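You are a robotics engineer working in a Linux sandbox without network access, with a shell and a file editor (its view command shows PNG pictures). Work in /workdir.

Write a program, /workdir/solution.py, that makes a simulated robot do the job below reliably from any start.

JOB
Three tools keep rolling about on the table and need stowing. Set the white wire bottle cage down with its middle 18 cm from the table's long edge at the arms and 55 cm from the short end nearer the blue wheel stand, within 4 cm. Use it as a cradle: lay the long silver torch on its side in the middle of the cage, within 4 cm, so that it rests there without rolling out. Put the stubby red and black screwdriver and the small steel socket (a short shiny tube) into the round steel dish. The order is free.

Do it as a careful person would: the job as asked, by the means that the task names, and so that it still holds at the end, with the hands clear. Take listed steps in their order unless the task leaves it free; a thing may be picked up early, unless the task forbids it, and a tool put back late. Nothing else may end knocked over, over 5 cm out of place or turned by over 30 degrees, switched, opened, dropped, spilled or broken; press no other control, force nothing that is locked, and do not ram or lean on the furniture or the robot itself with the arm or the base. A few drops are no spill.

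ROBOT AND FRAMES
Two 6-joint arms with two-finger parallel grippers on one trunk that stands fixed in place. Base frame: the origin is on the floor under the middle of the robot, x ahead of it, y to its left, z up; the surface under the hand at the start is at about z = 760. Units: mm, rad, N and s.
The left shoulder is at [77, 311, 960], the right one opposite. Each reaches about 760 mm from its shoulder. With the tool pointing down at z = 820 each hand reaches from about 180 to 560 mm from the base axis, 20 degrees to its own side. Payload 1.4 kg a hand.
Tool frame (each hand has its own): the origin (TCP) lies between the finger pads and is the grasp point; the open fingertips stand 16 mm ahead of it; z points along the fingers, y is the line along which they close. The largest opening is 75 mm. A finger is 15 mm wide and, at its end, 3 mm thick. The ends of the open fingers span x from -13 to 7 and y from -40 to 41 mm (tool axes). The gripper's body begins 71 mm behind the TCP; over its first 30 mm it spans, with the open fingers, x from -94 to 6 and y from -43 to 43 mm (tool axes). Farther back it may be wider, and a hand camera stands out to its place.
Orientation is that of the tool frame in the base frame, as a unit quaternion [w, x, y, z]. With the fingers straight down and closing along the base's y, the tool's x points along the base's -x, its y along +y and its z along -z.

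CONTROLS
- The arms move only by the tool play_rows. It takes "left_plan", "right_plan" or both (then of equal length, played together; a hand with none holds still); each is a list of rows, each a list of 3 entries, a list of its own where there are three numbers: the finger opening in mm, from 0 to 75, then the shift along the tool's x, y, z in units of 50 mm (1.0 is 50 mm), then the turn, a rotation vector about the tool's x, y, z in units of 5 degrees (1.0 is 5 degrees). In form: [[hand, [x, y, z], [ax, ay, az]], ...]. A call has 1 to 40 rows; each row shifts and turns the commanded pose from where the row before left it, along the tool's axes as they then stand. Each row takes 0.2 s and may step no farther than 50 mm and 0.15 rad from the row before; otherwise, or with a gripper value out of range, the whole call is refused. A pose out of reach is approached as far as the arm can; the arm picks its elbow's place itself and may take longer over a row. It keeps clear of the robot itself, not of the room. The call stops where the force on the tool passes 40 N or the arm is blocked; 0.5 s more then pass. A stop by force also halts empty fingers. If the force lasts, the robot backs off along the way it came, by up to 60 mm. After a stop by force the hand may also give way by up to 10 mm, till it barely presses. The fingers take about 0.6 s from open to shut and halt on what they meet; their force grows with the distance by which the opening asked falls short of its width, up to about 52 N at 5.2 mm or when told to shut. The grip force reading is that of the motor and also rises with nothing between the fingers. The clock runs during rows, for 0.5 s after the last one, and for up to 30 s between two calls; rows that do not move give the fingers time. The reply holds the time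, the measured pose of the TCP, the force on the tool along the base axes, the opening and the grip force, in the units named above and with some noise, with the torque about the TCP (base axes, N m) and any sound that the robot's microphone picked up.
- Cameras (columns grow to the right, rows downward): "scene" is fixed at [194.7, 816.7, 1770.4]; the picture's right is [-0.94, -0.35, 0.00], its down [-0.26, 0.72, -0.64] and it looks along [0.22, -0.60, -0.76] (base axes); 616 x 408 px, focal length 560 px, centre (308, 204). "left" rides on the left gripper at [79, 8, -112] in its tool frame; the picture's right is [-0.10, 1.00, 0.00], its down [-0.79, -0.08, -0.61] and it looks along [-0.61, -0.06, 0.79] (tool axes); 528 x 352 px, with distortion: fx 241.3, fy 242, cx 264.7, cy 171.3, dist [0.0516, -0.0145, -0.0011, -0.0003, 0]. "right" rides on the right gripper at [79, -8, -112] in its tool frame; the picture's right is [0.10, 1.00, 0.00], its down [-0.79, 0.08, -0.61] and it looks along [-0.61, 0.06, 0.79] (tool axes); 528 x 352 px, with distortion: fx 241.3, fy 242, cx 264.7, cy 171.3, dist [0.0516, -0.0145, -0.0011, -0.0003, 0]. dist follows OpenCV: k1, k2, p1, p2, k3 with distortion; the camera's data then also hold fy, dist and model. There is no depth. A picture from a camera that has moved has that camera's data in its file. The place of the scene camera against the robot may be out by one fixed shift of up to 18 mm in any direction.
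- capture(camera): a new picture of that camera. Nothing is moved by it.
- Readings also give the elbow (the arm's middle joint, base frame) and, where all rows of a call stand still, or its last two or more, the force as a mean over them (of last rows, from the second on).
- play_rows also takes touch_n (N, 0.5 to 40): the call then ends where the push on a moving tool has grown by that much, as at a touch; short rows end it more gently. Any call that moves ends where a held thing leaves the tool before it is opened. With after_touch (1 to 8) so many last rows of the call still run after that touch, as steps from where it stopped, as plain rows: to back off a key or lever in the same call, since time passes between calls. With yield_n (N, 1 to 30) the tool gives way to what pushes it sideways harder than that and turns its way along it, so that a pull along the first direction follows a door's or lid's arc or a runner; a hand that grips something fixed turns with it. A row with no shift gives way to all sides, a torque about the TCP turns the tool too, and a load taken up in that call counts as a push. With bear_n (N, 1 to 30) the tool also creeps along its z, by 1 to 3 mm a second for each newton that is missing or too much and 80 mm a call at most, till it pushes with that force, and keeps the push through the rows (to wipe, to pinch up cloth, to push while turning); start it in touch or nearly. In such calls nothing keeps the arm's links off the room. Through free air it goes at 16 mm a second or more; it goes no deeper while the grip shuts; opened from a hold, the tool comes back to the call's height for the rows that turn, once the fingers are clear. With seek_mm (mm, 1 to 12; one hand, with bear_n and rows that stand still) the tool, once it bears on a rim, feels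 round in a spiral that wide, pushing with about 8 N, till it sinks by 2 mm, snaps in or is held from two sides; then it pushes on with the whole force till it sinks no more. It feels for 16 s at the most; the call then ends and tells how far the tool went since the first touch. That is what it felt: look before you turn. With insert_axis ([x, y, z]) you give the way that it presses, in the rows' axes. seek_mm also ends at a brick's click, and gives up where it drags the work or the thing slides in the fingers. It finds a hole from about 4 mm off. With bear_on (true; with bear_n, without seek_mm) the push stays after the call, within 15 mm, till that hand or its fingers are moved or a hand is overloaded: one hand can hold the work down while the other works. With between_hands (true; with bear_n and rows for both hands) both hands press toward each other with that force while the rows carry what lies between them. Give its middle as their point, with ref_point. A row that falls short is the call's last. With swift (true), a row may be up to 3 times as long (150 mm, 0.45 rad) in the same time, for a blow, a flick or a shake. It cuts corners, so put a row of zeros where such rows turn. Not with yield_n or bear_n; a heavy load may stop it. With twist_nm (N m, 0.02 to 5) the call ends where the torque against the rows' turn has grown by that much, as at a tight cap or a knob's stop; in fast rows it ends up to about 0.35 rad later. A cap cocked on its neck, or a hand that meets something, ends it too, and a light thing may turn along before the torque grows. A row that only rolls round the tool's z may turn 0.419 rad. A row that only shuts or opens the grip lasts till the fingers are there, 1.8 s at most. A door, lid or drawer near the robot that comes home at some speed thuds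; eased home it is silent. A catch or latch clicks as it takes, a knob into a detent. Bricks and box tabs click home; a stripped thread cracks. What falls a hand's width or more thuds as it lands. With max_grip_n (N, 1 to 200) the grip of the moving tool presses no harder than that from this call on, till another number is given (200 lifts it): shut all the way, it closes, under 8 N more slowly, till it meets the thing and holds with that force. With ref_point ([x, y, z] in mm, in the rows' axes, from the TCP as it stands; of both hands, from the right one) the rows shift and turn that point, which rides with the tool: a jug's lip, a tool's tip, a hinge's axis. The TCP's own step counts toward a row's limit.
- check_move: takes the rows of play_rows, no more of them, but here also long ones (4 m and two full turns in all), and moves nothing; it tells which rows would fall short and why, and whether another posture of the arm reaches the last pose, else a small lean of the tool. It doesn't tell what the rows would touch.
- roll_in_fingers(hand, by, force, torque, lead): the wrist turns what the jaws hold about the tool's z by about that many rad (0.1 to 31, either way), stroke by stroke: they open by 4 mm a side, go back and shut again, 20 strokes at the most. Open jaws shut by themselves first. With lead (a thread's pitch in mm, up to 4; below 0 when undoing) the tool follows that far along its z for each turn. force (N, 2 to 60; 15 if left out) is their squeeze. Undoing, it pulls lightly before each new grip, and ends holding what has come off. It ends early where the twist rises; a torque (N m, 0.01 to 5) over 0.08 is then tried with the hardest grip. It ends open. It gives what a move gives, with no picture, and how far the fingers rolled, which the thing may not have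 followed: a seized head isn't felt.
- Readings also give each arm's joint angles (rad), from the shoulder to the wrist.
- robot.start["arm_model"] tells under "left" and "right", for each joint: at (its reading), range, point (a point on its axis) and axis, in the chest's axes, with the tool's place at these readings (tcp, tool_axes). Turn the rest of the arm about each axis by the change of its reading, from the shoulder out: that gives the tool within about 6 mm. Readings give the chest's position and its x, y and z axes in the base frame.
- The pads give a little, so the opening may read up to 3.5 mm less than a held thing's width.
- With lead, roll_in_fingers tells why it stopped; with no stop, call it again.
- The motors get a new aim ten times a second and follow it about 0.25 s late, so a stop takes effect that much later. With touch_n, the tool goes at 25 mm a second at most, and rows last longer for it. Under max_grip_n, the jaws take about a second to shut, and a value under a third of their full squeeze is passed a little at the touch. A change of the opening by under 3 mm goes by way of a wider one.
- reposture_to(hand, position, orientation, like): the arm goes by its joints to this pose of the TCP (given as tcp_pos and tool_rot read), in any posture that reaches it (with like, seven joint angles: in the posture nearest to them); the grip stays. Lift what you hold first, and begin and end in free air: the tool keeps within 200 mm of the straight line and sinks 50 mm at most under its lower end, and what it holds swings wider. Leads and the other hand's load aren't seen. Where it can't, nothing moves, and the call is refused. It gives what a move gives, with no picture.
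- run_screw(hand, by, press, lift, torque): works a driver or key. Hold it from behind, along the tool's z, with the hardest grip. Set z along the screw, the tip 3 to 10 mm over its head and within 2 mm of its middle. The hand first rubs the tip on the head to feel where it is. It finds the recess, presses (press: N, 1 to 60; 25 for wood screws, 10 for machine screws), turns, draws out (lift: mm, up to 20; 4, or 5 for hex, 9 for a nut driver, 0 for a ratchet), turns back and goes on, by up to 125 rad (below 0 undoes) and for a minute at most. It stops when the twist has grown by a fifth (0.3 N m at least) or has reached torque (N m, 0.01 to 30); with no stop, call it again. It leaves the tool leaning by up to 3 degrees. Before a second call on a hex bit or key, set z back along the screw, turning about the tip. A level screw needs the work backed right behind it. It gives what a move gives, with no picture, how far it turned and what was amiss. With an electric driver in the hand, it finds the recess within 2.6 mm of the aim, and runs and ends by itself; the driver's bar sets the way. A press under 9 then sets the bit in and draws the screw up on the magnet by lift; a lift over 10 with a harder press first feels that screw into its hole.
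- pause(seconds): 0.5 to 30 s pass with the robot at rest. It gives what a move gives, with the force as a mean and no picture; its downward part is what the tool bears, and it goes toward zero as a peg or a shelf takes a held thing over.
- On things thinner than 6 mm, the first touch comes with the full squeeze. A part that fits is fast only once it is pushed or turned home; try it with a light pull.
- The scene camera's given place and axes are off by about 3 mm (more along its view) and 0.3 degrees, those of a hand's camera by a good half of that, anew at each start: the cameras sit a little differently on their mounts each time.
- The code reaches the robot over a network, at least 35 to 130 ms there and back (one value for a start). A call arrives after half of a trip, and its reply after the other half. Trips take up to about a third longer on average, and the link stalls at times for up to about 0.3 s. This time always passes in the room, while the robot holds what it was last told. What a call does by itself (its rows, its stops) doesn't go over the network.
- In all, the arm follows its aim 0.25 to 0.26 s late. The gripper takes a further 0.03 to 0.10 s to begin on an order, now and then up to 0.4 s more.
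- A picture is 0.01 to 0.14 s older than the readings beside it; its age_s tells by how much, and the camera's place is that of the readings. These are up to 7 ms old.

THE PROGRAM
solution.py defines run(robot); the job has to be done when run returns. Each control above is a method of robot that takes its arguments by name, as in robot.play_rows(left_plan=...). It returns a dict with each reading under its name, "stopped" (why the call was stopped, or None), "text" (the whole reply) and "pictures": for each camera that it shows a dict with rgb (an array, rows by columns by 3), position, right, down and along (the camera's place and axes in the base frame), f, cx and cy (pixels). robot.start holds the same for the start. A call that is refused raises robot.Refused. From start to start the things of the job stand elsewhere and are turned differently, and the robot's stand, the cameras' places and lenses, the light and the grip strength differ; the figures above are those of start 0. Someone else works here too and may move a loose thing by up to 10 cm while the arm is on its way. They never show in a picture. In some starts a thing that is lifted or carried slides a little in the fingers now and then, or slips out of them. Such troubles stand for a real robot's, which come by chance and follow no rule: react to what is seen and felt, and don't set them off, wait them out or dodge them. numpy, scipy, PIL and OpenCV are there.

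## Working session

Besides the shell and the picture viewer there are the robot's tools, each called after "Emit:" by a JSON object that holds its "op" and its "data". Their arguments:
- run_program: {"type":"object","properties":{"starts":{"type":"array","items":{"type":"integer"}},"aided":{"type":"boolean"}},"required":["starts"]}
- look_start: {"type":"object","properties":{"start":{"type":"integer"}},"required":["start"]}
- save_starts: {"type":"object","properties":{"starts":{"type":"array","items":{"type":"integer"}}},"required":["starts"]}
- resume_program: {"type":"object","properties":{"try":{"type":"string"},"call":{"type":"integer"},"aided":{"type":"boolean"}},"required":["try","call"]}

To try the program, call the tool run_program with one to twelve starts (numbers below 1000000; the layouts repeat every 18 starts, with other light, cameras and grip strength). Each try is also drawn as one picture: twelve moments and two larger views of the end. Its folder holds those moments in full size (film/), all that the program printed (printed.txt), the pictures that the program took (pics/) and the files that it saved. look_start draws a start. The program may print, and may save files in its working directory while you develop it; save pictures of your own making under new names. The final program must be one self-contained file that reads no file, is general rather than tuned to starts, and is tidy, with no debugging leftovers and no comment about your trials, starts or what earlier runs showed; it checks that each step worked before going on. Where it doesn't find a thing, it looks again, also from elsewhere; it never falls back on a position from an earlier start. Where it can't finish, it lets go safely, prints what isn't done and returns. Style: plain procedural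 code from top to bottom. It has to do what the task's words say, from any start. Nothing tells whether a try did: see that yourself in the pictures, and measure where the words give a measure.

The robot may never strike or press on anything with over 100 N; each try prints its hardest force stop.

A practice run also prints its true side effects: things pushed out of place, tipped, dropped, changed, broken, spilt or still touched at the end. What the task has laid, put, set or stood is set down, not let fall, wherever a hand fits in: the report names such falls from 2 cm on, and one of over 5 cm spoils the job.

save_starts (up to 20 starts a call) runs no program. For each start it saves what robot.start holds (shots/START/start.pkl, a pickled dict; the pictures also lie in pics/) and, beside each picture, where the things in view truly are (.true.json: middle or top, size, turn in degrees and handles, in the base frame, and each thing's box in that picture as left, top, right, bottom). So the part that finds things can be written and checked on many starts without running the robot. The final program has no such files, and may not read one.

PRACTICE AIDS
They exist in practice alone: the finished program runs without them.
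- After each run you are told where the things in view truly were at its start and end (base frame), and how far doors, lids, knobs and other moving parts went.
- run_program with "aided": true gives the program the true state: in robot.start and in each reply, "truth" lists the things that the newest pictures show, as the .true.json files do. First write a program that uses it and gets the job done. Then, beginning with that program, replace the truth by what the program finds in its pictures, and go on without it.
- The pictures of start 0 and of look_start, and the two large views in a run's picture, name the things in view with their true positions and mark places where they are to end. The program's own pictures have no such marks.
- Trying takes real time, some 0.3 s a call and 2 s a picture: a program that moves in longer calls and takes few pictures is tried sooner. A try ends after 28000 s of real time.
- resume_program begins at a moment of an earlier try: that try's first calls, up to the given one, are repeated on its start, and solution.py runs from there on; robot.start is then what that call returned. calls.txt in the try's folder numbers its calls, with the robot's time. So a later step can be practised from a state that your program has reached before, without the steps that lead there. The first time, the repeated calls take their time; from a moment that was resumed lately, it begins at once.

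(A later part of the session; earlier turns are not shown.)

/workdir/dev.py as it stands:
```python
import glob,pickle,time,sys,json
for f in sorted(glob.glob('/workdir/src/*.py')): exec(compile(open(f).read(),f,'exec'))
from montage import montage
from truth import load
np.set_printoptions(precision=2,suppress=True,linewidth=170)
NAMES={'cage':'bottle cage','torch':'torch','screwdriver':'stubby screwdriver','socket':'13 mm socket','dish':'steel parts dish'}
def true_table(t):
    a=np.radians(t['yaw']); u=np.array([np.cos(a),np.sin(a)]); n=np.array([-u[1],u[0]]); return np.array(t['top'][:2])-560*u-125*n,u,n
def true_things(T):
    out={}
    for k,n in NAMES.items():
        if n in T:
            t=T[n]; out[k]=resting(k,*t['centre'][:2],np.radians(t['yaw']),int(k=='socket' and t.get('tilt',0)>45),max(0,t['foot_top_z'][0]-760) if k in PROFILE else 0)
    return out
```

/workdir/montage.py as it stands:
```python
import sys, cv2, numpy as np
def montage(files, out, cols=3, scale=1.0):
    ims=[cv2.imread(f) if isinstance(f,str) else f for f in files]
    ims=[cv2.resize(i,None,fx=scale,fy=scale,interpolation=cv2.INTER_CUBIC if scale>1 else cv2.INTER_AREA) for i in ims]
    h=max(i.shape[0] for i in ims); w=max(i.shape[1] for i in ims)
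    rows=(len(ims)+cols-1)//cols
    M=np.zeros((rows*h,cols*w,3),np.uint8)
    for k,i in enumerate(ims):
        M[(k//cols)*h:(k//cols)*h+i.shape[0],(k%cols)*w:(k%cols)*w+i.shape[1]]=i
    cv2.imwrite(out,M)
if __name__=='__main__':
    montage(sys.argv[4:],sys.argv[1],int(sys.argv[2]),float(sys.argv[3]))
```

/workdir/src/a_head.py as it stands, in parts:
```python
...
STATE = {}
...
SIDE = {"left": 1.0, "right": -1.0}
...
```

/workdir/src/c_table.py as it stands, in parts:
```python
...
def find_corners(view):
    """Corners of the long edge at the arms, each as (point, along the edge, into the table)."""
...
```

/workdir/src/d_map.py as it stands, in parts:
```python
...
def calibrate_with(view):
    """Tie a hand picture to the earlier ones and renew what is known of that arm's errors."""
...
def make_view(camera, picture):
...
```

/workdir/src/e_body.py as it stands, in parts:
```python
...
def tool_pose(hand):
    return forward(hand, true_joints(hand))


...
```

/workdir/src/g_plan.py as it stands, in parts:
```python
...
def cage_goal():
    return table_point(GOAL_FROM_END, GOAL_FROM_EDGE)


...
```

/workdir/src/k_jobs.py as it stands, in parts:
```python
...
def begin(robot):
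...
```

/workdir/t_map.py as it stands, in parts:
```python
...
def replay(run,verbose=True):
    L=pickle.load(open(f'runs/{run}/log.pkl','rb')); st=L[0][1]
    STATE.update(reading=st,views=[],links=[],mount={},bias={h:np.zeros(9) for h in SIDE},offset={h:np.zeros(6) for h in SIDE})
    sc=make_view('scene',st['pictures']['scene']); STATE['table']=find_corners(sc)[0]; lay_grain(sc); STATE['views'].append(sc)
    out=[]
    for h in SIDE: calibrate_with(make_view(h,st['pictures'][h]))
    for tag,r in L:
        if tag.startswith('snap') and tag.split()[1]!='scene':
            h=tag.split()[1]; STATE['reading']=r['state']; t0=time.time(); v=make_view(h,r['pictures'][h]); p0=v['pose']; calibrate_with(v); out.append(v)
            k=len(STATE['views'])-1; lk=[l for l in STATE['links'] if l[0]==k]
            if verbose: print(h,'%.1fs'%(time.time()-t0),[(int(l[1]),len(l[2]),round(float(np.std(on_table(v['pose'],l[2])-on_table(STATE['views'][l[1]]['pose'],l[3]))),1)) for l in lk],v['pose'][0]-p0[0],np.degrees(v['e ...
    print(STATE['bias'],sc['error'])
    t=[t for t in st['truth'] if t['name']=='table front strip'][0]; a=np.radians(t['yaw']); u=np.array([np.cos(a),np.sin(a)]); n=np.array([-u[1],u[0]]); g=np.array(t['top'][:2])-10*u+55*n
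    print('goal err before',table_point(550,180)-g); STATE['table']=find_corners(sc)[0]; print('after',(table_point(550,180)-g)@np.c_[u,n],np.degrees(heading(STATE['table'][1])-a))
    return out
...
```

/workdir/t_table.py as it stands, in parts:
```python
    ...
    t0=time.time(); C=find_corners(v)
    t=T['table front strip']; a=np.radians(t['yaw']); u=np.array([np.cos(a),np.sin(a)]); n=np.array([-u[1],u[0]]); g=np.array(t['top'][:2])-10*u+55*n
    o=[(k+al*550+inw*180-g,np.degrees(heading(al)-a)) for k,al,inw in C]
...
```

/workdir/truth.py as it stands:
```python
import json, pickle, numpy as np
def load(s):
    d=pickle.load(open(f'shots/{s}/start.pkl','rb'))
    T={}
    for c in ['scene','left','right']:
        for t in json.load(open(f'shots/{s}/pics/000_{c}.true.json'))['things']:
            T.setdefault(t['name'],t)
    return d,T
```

```bash
cd /workdir && cat >> dev.py <<'E'
class Replay:
    Refused=Exception
    def __init__(s,start): s.start=start
KEEP=('rgb','pose','matrix','dist','shape','free','clear','grey','camera')
def replay(run,each=None):
    """views of a logged run as calibrated at the time, with truth and load"""
    L=pickle.load(open(f'/workdir/runs/{run}/log.pkl','rb')); begin(Replay(L[0][1])); out=[]
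    for i,e in enumerate(L):
        if e[0]!='capture': continue
        STATE['reading']=e[3]; STATE['load']=e[4]; v=make_view(e[1],e[2]['pictures'][e[1]])
        if e[1] in SIDE: calibrate_with(v)
        w={k:v[k] for k in KEEP}; w.update(truth={t['name']:t for t in e[2].get('truth') or []},load=e[4],things=e[5],tag=f'{run}:{i}',table=STATE['table'],live=v,tool=tool_pose(e[1]) if e[1] in SIDE else None)
        out.append(w)
        if each: each(w,v)
    for w in out:
        v=w.pop('live'); w['final']=v['pose'] if w['camera'] in SIDE else STATE['views'][0]['pose']
    return out
def start_views(s):
    d,T=load(s); begin(Replay(d)); out=[]
    for v in STATE['views']:
        w={k:v[k] for k in KEEP}; w.update(truth=T,load=None,things={},tag=f's{s}:{v["camera"]}',table=STATE['table'],final=v['pose'],tool=None); out.append(w)
    return out
E
cat > mkdata.py <<'E'
from dev import *
import os
os.makedirs('data',exist_ok=True)
for run in sys.argv[1:]:
    V=replay(run) if '_' in run else start_views(int(run))
    for w in V:
        w['free']=w['free'].astype(np.uint8); w['clear']=w['clear'].astype(np.uint8); del w['grey']
    pickle.dump(V,open(f'data/{run}.pkl','wb'))
    T={}
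    for w in V: T={**w['truth'],**T}
    tt=true_table(T['table front strip']); STATE['table']=find_corners(STATE['views'][0])[0]
    print(run,len(V),'links',len(STATE['links']),'goal err',cage_goal()-(tt[0]+550*tt[1]+180*tt[2]),'scene',STATE['views'][0]['error']*[1,1,1,1000,1000,1000],*[STATE['bias'][h]*[1000,1000,1000,1000,1000,1000,1,1,1]//1 for h in SIDE])
E
export OMP_NUM_THREADS=1; time python mkdata.py 012_start3 012_start6 012_start41 009_start3 011_start18; python mkdata.py $(seq 0 38) > v/m1.txt & python mkdata.py $(seq 39 77) > v/m2.txt; wait; cat v/m1.txt v/m2.txt | cut -c1-60 | paste - - - | cut -c1-200; du -sh data
```

```text
012_start3 16 links 58 goal err [ 8.19 12.34] scene [  4.9   18.07 -10.73  -2.65  -3.98  13.96] [-14.   7.  -8.  28.  17.  -7.  -6.   6.   1.] [  0.  -3.   7. -61. -47.  37.  -3.  -2.   1.]
012_start6 16 links 58 goal err [-9.49  0.82] scene [-17.13   4.23 -14.56   2.28  -1.73  -9.69] [  6.  -1.   4.  45.  19. -41.   2.   1.   0.] [ -3.  15.  -4.  60.  -1. -12.  -3.   0.  -1.]
012_start41 16 links 58 goal err [-0.57 -8.18] scene [  6.92 -11.74  -7.93   0.93  -1.37  -6.94] [ -4.  -4.   3. -16. -27.  36.  -1.   2.  -1.] [ -5.  -2.   1.  -3.   8. -41.  -1.   1.   1.]
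009_start3 12 links 42 goal err [-2.87  2.41] scene [ -7.8   14.43 -22.37  -1.59  -3.72  12.31] [-13.   7.   2.  23.  17.  -7.  -3.  -1.   1.] [ -3.  -9.  24. -78. -45.  35.  -2.  -5.   2.]
011_start18 11 links 42 goal err [ 7.45 -2.47] scene [  3.95 -11.26 -12.81   0.95   0.79 -16.62] [ 14. -11.   3. -46.  35. -20.   0.   0.  -2.] [ -6.   8. -10.  22.  19. 107.  -6.   3.  -2.]
0 3 links 3 goal err [5.48 2.44] scene [ 14.73   0.51 -11.23	1 3 links 2 goal err [-1.59 -4.37] scene [  1.85  -2.8  -16.	2 3 links 3 goal err [-0.22 -0.38] scene [-3.58 -0.79 -9.33 
3 3 links 3 goal err [5.89 7.81] scene [  2.64   6.61 -10.99	4 3 links 3 goal err [5.4  1.82] scene [ 5.98 -7.21 -8.95  0	5 3 links 3 goal err [ 4.39 -4.34] scene [-5.67 -2.63 -5.55 
6 3 links 3 goal err [-12.57   7.01] scene [-12.11  -0.08  -	7 3 links 1 goal err [-5.29 -1.05] scene [ 1.96 -4.27 -5.33 	8 3 links 3 goal err [ 0.69 -1.66] scene [ -5.18 -11.08 -11.
9 3 links 3 goal err [4.11 3.94] scene [ 5.4  -0.8  -6.62 -0	10 3 links 1 goal err [-5.68  4.07] scene [-7.98  8.36 -7.8 	11 3 links 3 goal err [-1.95 -2.64] scene [ 0.55 -3.14 -5.96
12 3 links 2 goal err [ 10.45 -12.7 ] scene [ -0.22 -11.24 -	13 3 links 3 goal err [-5.73  4.02] scene [-2.34 11.08  0.81	14 3 links 3 goal err [2.89 0.08] scene [ -4.23   2.14 -13.1
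15 3 links 3 goal err [ 1.32 -5.86] scene [ -4.89   6.65 -14	16 3 links 3 goal err [ 1.18 -1.13] scene [  2.37  -4.28 -10	17 3 links 3 goal err [ 4.2  -2.53] scene [  5.3   -8.79  -8
18 3 links 3 goal err [ 0.12 -0.99] scene [ -7.09  -8.25 -12	19 3 links 3 goal err [4.57 1.23] scene [ 6.12  4.81 -7.64  	20 3 links 3 goal err [-1.61 -4.09] scene [  2.04  -5.22 -14
21 3 links 3 goal err [5.27 6.39] scene [ 4.49 12.42 -9.25  	22 3 links 3 goal err [ 2.45 -0.07] scene [ 4.66 -3.31 -0.47	23 3 links 3 goal err [  0.64 -10.21] scene [ -3.56  -6.8  -
24 3 links 3 goal err [-9.05 -0.96] scene [-16.46 -13.12 -15	25 3 links 3 goal err [ -1.76 -11.77] scene [ -8.13 -20.23  	26 3 links 3 goal err [ 0.87 -1.4 ] scene [ -2.67  -2.42 -13
27 3 links 3 goal err [4.78 5.8 ] scene [ 8.5   7.34 -4.61  	28 3 links 1 goal err [-7.28 -6.04] scene [-0.35 -7.23 -6.82	29 3 links 3 goal err [ 1.68 -0.45] scene [-0.66 -4.81 -8.3 
30 3 links 1 goal err [ 4.43 -7.91] scene [ -0.66  -3.86 -13	31 3 links 3 goal err [-7.63  2.78] scene [-5.23  3.98 -6.07	32 3 links 3 goal err [ 3.35 -0.68] scene [ -2.28  -7.3  -15
33 3 links 3 goal err [ 4.46 -0.54] scene [ -1.53  -0.93 -12	34 3 links 3 goal err [-4.66 -7.56] scene [ -9.21  -7.9  -10	35 3 links 3 goal err [10.12 -5.95] scene [  4.45  -6.4   -7
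36 3 links 2 goal err [ 3.33 -0.84] scene [ -4.99  -1.49 -10	37 3 links 3 goal err [ 3.72 -1.65] scene [ -0.71  -2.29 -11	38 3 links 2 goal err [-3.43  3.57] scene [-2.69 -5.83 -7.3 
39 3 links 3 goal err [4.03 9.85] scene [ -2.56  15.24 -14.9	40 3 links 3 goal err [ 1.97 -1.48] scene [-2.65 -4.5  -8.52	41 3 links 3 goal err [ -1.57 -10.7 ] scene [ 3.31 -9.53 -9.
42 3 links 3 goal err [-11.97   3.61] scene [-9.95 -1.19 -3.	43 3 links 3 goal err [ 2.33 -6.48] scene [  3.65 -10.94   1	44 3 links 3 goal err [ 2.28 -5.5 ] scene [-0.58 -4.96 -5.33
45 3 links 3 goal err [1.63 1.86] scene [ 0.47  5.74 -2.37  	46 3 links 1 goal err [-6.59  1.75] scene [ 0.07  3.15 -4.51	47 3 links 3 goal err [ 0.38 -2.8 ] scene [  2.43   7.16 -12
48 3 links 2 goal err [11.93 -8.51] scene [  1.01  -3.33 -15	49 3 links 3 goal err [-2.48  6.93] scene [-3.03 -1.48 -6.82	50 3 links 3 goal err [ 5.87 -1.76] scene [ 2.46  1.49 -7.18
51 3 links 3 goal err [6.01 0.79] scene [  5.01   5.36 -16.0	52 3 links 3 goal err [-6.68 -9.48] scene [  1.39  -9.1  -12	53 3 links 2 goal err [-2.99 -5.96] scene [ -0.28  -7.64 -13
54 3 links 0 goal err [ 12.05 -14.04] scene [0. 0. 0. 0. 0. 	55 3 links 3 goal err [ 1.58 -4.35] scene [ 7.23 -9.66  0.61	56 3 links 1 goal err [-12.3  16.2] scene [ 2.16  0.44 -3.7 
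57 3 links 3 goal err [5.16 5.43] scene [ -8.03   9.66 -17.6	58 3 links 3 goal err [5.16 1.66] scene [-3.   -2.5  -2.6   	59 3 links 3 goal err [ -1.44 -10.63] scene [ 5.77 -3.91 -8.
60 3 links 3 goal err [-11.61   3.62] scene [ -7.21  -9.17  	61 3 links 2 goal err [ 6.96 -7.83] scene [  5.5   -1.53  -5	62 3 links 3 goal err [ 2.58 -2.91] scene [  5.42   2.76 -12
63 3 links 3 goal err [2.27 1.83] scene [-8.77 -2.25 -9.23  	64 3 links 1 goal err [-2.39  3.04] scene [ -0.81   1.58 -13	65 3 links 3 goal err [0.36 0.68] scene [-4.96  5.41 -7.94  
66 3 links 1 goal err [5.81 3.86] scene [10.55 -3.1  -4.93  	67 3 links 3 goal err [-1.76  9.18] scene [10.61  5.16 -1.11	68 3 links 2 goal err [ 3.32 -0.26] scene [  7.25   4.05 -12
69 3 links 3 goal err [5.53 1.78] scene [-3.39  5.87 -7.74  	70 3 links 3 goal err [-1.96 -5.62] scene [ -0.36  -9.44 -10	71 3 links 3 goal err [ 8.18 -3.15] scene [ 0.56 -4.22 -9.34
72 3 links 3 goal err [7.79 3.51] scene [ -0.78   1.64 -11.0	73 3 links 3 goal err [2.51 0.16] scene [ 3.28  5.76 -5.98 -	74 3 links 2 goal err [-0.18 -0.63] scene [ -7.5    1.54 -12
75 3 links 3 goal err [3.11 4.25] scene [  4.35  16.9  -12.3	76 3 links 3 goal err [ 2.63 -1.59] scene [ 5.3  -1.31 -7.19	77 3 links 3 goal err [ -1.15 -10.58] scene [ -7.47  -6.78 -
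298M	data
real	0m15.302s
user	0m14.557s
sys	0m0.502s
```

```bash
cd /workdir; ls -la . src devsrc data | head -150; wc -l src/*.py
```

```text
.:
total 184
drwxr-xr-x 10 agent agent  4096 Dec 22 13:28 .
drwxr-xr-x 22 root  root   4096 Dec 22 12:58 ..
-rw-r--r--  1 agent agent  3546 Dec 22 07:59 ba.py
-rwxr-xr-x  1 agent agent   170 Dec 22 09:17 build.sh
-rw-r--r--  1 agent agent   720 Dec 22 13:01 calls.py
-rw-r--r--  1 agent agent  1408 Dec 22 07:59 cam0.py
drwxr-xr-x  2 agent agent  4096 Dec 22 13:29 data
-rw-r--r--  1 agent agent  1992 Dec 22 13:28 dev.py
drwxr-xr-x  2 agent agent  4096 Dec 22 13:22 devsrc
-rw-r--r--  1 agent agent   663 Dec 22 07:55 ex1.py
-rw-r--r--  1 agent agent  1306 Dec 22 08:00 ex2.py
-rw-r--r--  1 agent agent  1993 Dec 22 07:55 ex_common.py
-rw-r--r--  1 agent agent  3144 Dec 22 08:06 fitcage.py
-rw-r--r--  1 agent agent   957 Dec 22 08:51 fitoff.py
-rw-r--r--  1 agent agent  1224 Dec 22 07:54 k0.py
-rw-r--r--  1 agent agent  1603 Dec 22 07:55 lib0.py
-rw-r--r--  1 agent agent   683 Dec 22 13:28 mkdata.py
-rw-r--r--  1 agent agent   638 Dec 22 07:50 montage.py
drwxr-xr-x  2 agent agent  4096 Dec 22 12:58 pics
drwxr-xr-x 13 agent agent  4096 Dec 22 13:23 runs
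drwxr-xr-x 80 agent agent  4096 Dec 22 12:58 shots
-rw-r--r--  1 agent agent   543 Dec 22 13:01 show.py
-rw-r--r--  1 agent agent 50987 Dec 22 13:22 solution.py
drwxr-xr-x  2 agent agent  4096 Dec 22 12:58 src
drwxr-xr-x  3 agent agent  4096 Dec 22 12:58 start0
-rw-r--r--  1 agent agent  1428 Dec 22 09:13 t.py
-rw-r--r--  1 agent agent   911 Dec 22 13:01 t_lag.py
-rw-r--r--  1 agent agent  1813 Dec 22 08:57 t_map.py
-rw-r--r--  1 agent agent  1477 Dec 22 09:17 t_plan.py
-rw-r--r--  1 agent agent   848 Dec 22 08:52 t_table.py
-rw-r--r--  1 agent agent   281 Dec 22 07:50 truth.py
drwxr-xr-x  2 agent agent  4096 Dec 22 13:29 v
-rw-r--r--  1 agent agent  1134 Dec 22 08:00 vol.py

data:
total 305012
drwxr-xr-x  2 agent agent     4096 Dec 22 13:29 .
drwxr-xr-x 10 agent agent     4096 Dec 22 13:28 ..
-rw-r--r--  1 agent agent  3119578 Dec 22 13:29 0.pkl
-rw-r--r--  1 agent agent 11524062 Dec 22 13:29 009_start3.pkl
-rw-r--r--  1 agent agent 10592151 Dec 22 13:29 011_start18.pkl
-rw-r--r--  1 agent agent 15583388 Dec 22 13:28 012_start3.pkl
-rw-r--r--  1 agent agent 15583902 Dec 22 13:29 012_start41.pkl
-rw-r--r--  1 agent agent 15584242 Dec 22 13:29 012_start6.pkl
-rw-r--r--  1 agent agent  3119296 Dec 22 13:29 1.pkl
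-rw-r--r--  1 agent agent  3119597 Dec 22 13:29 10.pkl
-rw-r--r--  1 agent agent  3119108 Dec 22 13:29 11.pkl
-rw-r--r--  1 agent agent  3119519 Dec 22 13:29 12.pkl
-rw-r--r--  1 agent agent  3119586 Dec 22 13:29 13.pkl
-rw-r--r--  1 agent agent  3119599 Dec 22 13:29 14.pkl
-rw-r--r--  1 agent agent  3119575 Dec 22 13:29 15.pkl
-rw-r--r--  1 agent agent  3119596 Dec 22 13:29 16.pkl
-rw-r--r--  1 agent agent  3119482 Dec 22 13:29 17.pkl
-rw-r--r--  1 agent agent  3118818 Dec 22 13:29 18.pkl
-rw-r--r--  1 agent agent  3118976 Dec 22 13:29 19.pkl
-rw-r--r--  1 agent agent  3119481 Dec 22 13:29 2.pkl
-rw-r--r--  1 agent agent  3119119 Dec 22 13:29 20.pkl
-rw-r--r--  1 agent agent  3119459 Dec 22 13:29 21.pkl
-rw-r--r--  1 agent agent  3119601 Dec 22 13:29 22.pkl
-rw-r--r--  1 agent agent  3119119 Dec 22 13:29 23.pkl
-rw-r--r--  1 agent agent  3119566 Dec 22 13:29 24.pkl
-rw-r--r--  1 agent agent  3119597 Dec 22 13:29 25.pkl
-rw-r--r--  1 agent agent  3119589 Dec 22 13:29 26.pkl
-rw-r--r--  1 agent agent  3119596 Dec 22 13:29 27.pkl
-rw-r--r--  1 agent agent  3119596 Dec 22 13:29 28.pkl
-rw-r--r--  1 agent agent  3119247 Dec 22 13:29 29.pkl
-rw-r--r--  1 agent agent  3119593 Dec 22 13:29 3.pkl
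-rw-r--r--  1 agent agent  3119582 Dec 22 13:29 30.pkl
-rw-r--r--  1 agent agent  3119603 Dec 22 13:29 31.pkl
-rw-r--r--  1 agent agent  3119596 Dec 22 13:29 32.pkl
-rw-r--r--  1 agent agent  3119619 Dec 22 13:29 33.pkl
-rw-r--r--  1 agent agent  3119580 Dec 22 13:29 34.pkl
-rw-r--r--  1 agent agent  3119637 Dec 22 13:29 35.pkl
-rw-r--r--  1 agent agent  3119603 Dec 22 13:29 36.pkl
-rw-r--r--  1 agent agent  3118975 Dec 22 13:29 37.pkl
-rw-r--r--  1 agent agent  3119578 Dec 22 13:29 38.pkl
-rw-r--r--  1 agent agent  3119597 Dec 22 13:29 39.pkl
-rw-r--r--  1 agent agent  3119589 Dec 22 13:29 4.pkl
-rw-r--r--  1 agent agent  3119588 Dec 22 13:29 40.pkl
-rw-r--r--  1 agent agent  3119095 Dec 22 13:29 41.pkl
-rw-r--r--  1 agent agent  3119697 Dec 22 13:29 42.pkl
-rw-r--r--  1 agent agent  3119112 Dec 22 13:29 43.pkl
-rw-r--r--  1 agent agent  3119135 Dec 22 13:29 44.pkl
-rw-r--r--  1 agent agent  3119536 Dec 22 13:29 45.pkl
-rw-r--r--  1 agent agent  3119110 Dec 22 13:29 46.pkl
-rw-r--r--  1 agent agent  3119264 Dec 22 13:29 47.pkl
-rw-r--r--  1 agent agent  3119500 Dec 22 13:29 48.pkl
-rw-r--r--  1 agent agent  3119603 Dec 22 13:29 49.pkl
-rw-r--r--  1 agent agent  3119259 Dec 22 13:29 5.pkl
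-rw-r--r--  1 agent agent  3119312 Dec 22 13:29 50.pkl
-rw-r--r--  1 agent agent  3119123 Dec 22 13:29 51.pkl
-rw-r--r--  1 agent agent  3119522 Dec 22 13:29 52.pkl
-rw-r--r--  1 agent agent  3119698 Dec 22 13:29 53.pkl
-rw-r--r--  1 agent agent  3119332 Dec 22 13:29 54.pkl
-rw-r--r--  1 agent agent  3119120 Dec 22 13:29 55.pkl
-rw-r--r--  1 agent agent  3119497 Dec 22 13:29 56.pkl
-rw-r--r--  1 agent agent  3119445 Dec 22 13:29 57.pkl
-rw-r--r--  1 agent agent  3119581 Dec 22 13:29 58.pkl
-rw-r--r--  1 agent agent  3119454 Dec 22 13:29 59.pkl
-rw-r--r--  1 agent agent  3119483 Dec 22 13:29 6.pkl
-rw-r--r--  1 agent agent  3119681 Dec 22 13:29 60.pkl
-rw-r--r--  1 agent agent  3119580 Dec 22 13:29 61.pkl
-rw-r--r--  1 agent agent  3119136 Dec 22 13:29 62.pkl
-rw-r--r--  1 agent agent  3119595 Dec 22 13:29 63.pkl
-rw-r--r--  1 agent agent  3119179 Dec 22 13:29 64.pkl
-rw-r--r--  1 agent agent  3119109 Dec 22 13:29 65.pkl
-rw-r--r--  1 agent agent  3119134 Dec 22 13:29 66.pkl
-rw-r--r--  1 agent agent  3119594 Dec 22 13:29 67.pkl
-rw-r--r--  1 agent agent  3119592 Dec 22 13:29 68.pkl
-rw-r--r--  1 agent agent  3119115 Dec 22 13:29 69.pkl
-rw-r--r--  1 agent agent  3119593 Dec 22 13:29 7.pkl
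-rw-r--r--  1 agent agent  3119312 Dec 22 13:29 70.pkl
-rw-r--r--  1 agent agent  3119617 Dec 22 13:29 71.pkl
-rw-r--r--  1 agent agent  3119342 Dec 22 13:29 72.pkl
-rw-r--r--  1 agent agent  3118897 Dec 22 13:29 73.pkl
-rw-r--r--  1 agent agent  3119499 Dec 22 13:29 74.pkl
-rw-r--r--  1 agent agent  3119119 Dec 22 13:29 75.pkl
-rw-r--r--  1 agent agent  3119314 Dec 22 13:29 76.pkl
-rw-r--r--  1 agent agent  3119454 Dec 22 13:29 77.pkl
-rw-r--r--  1 agent agent  3119594 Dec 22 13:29 8.pkl
-rw-r--r--  1 agent agent  3119596 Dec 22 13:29 9.pkl

devsrc:
total 20
drwxr-xr-x  2 agent agent 4096 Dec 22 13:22 .
drwxr-xr-x 10 agent agent 4096 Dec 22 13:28 ..
-rw-r--r--  1 agent agent  318 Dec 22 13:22 collect.py
-rw-r--r--  1 agent agent 1193 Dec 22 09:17 log.py
-rw-r--r--  1 agent agent  801 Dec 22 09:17 stub.py

src:
total 68
drwxr-xr-x  2 agent agent  4096 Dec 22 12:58 .
drwxr-xr-x 10 agent agent  4096 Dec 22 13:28 ..
-rw-r--r--  1 agent agent  3335 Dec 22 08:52 a_head.py
-rw-r--r--  1 agent agent  2013 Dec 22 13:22 b_cam.py
-rw-r--r--  1 agent agent  2734 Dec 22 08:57 c_table.py
-rw-r--r--  1 agent agent  9537 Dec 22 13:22 d_map.py
-rw-r--r--  1 agent agent  2960 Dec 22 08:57 e_body.py
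-rw-r--r--  1 agent agent  3554 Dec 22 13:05 f_shapes.py
-rw-r--r--  1 agent agent 10765 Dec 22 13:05 g_plan.py
-rw-r--r--  1 agent agent  7735 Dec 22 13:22 h_move.py
-rw-r--r--  1 agent agent  6042 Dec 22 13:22 k_jobs.py
  105 src/a_head.py
   52 src/b_cam.py
   58 src/c_table.py
  204 src/d_map.py
   73 src/e_body.py
   73 src/f_shapes.py
  239 src/g_plan.py
  162 src/h_move.py
  157 src/k_jobs.py
 1123 total
```

```bash
cd /workdir; cat src/a_head.py src/b_cam.py src/c_table.py
```

```text
"""Stow three tools: the torch in the bottle cage, the screwdriver and the socket in the dish.

Lengths are in mm and angles in rad, in the robot's base frame unless said otherwise.
A pose is a pair (position, rotation matrix).
"""
import cv2
import numpy as np
from scipy.interpolate import CubicSpline
from scipy.ndimage import map_coordinates
from scipy.optimize import minimize
from scipy.spatial import cKDTree
from scipy.spatial.transform import Rotation

X, Y, Z = np.eye(3)
TABLE_Z = 760.0
GOAL_FROM_END, GOAL_FROM_EDGE = 550.0, 180.0

STATE = {}


# ---------------------------------------------------------------- kinematics

SIDE = {"left": 1.0, "right": -1.0}
DOWN = np.diag([-1.0, 1.0, -1.0])
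UPPER_ARM, FOREARM, FOREARM_BEND, WRIST_LINK = 264.0, np.hypot(245, 60), np.arctan2(60, 245), 74.0
WRIST_TO_TCP = np.array([44.0, 0.0, 166.3])
JOINT_LOW = np.array([-2.583, -1.535, 0.035, -1.535, 0.035, -2.059])
JOINT_HIGH = np.array([3.019, 2.059, 3.054, 1.535, 3.106, 2.059])


def turn(axis, angle):
    return cv2.Rodrigues(np.asarray(axis, float) * angle)[0]


def rotvec(rot):
    return Rotation.from_matrix(rot).as_rotvec()


def unit(v):
    return v / np.linalg.norm(v)


def heading(v):
    return np.arctan2(v[1], v[0])


def compose(a, b):
    return a[0] + a[1] @ b[0], a[1] @ b[1]


def inverse(a):
    return -a[1].T @ a[0], a[1].T


def carry(pose, points):
    return points @ pose[1].T + pose[0]


def shifted(pose, shift):
    return pose[0] + shift, pose[1]


def lying(x, y, yaw):
    return np.array([x, y, TABLE_Z]), turn(Z, yaw)


def arm_root(hand):
    return np.array([60.0, 300.0 * SIDE[hand], 960.0])


def arm_points(hand, q):
    """Shoulder, elbow, end of the forearm and wrist centre."""
    fore, pitch = q[1] + q[2] - FOREARM_BEND, q[1] + q[2] + q[3] - np.pi
    links = np.array([[20.0, 0, 0],
                      [UPPER_ARM * np.sin(q[1]), 0, UPPER_ARM * np.cos(q[1])],
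                      [FOREARM * np.sin(fore), 0, FOREARM * np.cos(fore)],
                      [-WRIST_LINK * np.sin(pitch), 0, -WRIST_LINK * np.cos(pitch)]])
    return carry((arm_root(hand), turn(Z, -SIDE[hand] * q[0])), np.cumsum(links, axis=0))


def forward(hand, q):
    s = SIDE[hand]
    rot = (turn(Z, -s * q[0]) @ turn(Y, q[1] + q[2] + q[3] - np.pi)
           @ turn(X, s * (q[4] - np.pi / 2)) @ turn(Z, s * q[5]) @ DOWN)
    return arm_points(hand, q)[-1] + rot @ WRIST_TO_TCP, rot


def solve_joints(hand, pose):
    """Joint angles for a tool pose, whatever their limits; None beyond the arm's length."""
    s = SIDE[hand]
    wrist = pose[0] - pose[1] @ WRIST_TO_TCP - arm_root(hand)
    yaw = heading(wrist)
    m = turn(Z, -yaw) @ pose[1] @ DOWN
    pitch = np.arctan2(m[0, 2], m[2, 2])
    out = np.hypot(wrist[0], wrist[1]) - 20 + WRIST_LINK * np.sin(pitch)
    up = wrist[2] + WRIST_LINK * np.cos(pitch)
    cosine = (out ** 2 + up ** 2 - UPPER_ARM ** 2 - FOREARM ** 2) / (2 * UPPER_ARM * FOREARM)
    if abs(cosine) > 1:
        return None
    bend = np.arccos(cosine)
    shoulder = np.arctan2(out, up) - np.arctan2(FOREARM * np.sin(bend), UPPER_ARM + FOREARM * cosine)
    elbow = bend + FOREARM_BEND
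    return np.array([-s * yaw, shoulder, elbow, pitch + np.pi - shoulder - elbow,
                     np.pi / 2 - s * np.arcsin(np.clip(m[1, 2], -1, 1)), s * np.arctan2(m[1, 0], m[1, 1])])


# ---------------------------------------------------------------- pictures

def lens(picture):
    matrix = np.array([[picture["f"], 0, picture["cx"]],
                       [0, picture.get("fy", picture["f"]), picture["cy"]], [0, 0, 1.0]])
    return {"matrix": matrix, "dist": np.array(picture.get("dist", np.zeros(5)), float),
            "shape": np.shape(picture["rgb"])[:2]}


def project(view, points):
    """Pixels of points; those behind or far beside the camera land outside the picture."""
    local = (points - view["pose"][0]) @ view["pose"][1]
    depth = np.maximum(local[..., 2], 1e-3)
    x, y = np.clip(local[..., 0] / depth, -1.6, 1.6), np.clip(local[..., 1] / depth, -1.6, 1.6)
    k1, k2, p1, p2, k3 = view["dist"]
    r2 = x * x + y * y
    gain = 1 + r2 * (k1 + r2 * (k2 + r2 * k3))
    u = x * gain + 2 * p1 * x * y + p2 * (r2 + 2 * x * x)
    v = y * gain + 2 * p2 * x * y + p1 * (r2 + 2 * y * y)
    m = view["matrix"]
    return np.stack([m[0, 0] * u + m[0, 2], m[1, 1] * v + m[1, 2]], -1)


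def rays(view, pixels):
    flat = cv2.undistortPoints(np.asarray(pixels, float).reshape(-1, 1, 2), view["matrix"], view["dist"])
    return np.c_[flat.reshape(-1, 2), np.ones(len(flat))]


def on_table(pose, local_rays):
    """Where rays from a camera at this pose meet the plane of the table top."""
    d = local_rays @ pose[1].T
    return pose[0][:2] + d[:, :2] * ((TABLE_Z - pose[0][2]) / np.minimum(d[:, 2], -1e-3))[:, None]


def level_grid(corner, size, step, z=TABLE_Z):
    xs, ys = corner[0] + step * np.arange(size[0]), corner[1] + step * np.arange(size[1])
    return np.stack(np.broadcast_arrays(xs[None, :], ys[:, None], z), -1)


def sample(image, pixels, mode=cv2.INTER_LINEAR):
    pixels = pixels.astype(np.float32)
    return cv2.remap(image, pixels[..., 0], pixels[..., 1], mode)


def blur(image, sigma):
    return cv2.GaussianBlur(image, (0, 0), sigma)


def disc(radius):
    return cv2.getStructuringElement(cv2.MORPH_ELLIPSE, (2 * radius + 1, 2 * radius + 1))


# ---------------------------------------------------------------- the table

def bright_edges(view):
    """Points on the table's plane where something darker borders on the light top, and their normals."""
    grid = level_grid((-500, -1100), (540, 640), 4.0)
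    pixels = project(view, grid)
    seen = cv2.erode(sample(np.ones(view["grey"].shape, np.float32), pixels), disc(4)) > 0.99
    light = blur(sample(np.log(view["grey"] + 10), pixels), 1.0)
    gx, gy = cv2.Sobel(light, -1, 1, 0), cv2.Sobel(light, -1, 0, 1)
    edge = cv2.Canny((gx * 1000).astype(np.int16), (gy * 1000).astype(np.int16), 120, 240, L2gradient=True)
    top = np.log(np.percentile(view["grey"], 85) + 10)
    keep = (edge > 0) & seen & (cv2.dilate(light, disc(3)) > top - 0.3)
    normals = np.c_[gx[keep], gy[keep]]
    return grid[keep][:, :2], normals / np.linalg.norm(normals, axis=1, keepdims=True)


def best_line(points, normals, normal, low, high):
    """Offset and members of the best filled line with this normal."""
    offset = points @ normal
    facing = normals @ normal > 0.97
    count, bins = np.histogram(offset[facing], np.arange(low, high, 2.0))
    best = bins[np.convolve(count, [1, 2, 2, 1], "same").argmax()]
    return facing & (np.abs(offset - best) < 4.5)


def find_corners(view):
    """Corners of the long edge at the arms, each as (point, along the edge, into the table)."""
    points, normals = bright_edges(view)
    tried = [np.array([np.cos(a), np.sin(a)]) for a in np.radians(np.arange(-100, 100, 0.5))]
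    front = max((best_line(points, normals, n, 80, 700) for n in tried), key=np.sum)
    if front.sum() < 50:
        return []
    middle = points[front].mean(0)
    inward = np.linalg.svd(points[front] - middle, full_matrices=False)[2][1]
    inward = inward * np.sign(inward @ middle)
    depth = (points - middle) @ inward
    corners = []
    for along in (np.array([inward[1], -inward[0]]), np.array([-inward[1], inward[0]])):
        last = np.percentile(points[front] @ along, 3)
        near = (depth > 0) & (depth < 450)
        end = best_line(points[near], normals[near], along, last - 500, last + 20)
        if end.sum() >= 15 and depth[near][end].min() < 60:
            corner = middle + along * np.median((points[near][end] - middle) @ along)
            corners.append((corner, along, inward))
    return corners


def inside_table(points):
    """How far points lie inside the two edges at the known corner."""
    corner, along, inward = STATE["table"]
    return np.minimum((points[..., :2] - corner) @ along, (points[..., :2] - corner) @ inward)


def table_point(from_end, from_edge):
    corner, along, inward = STATE["table"]
    return corner + from_end * along + from_edge * inward
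```

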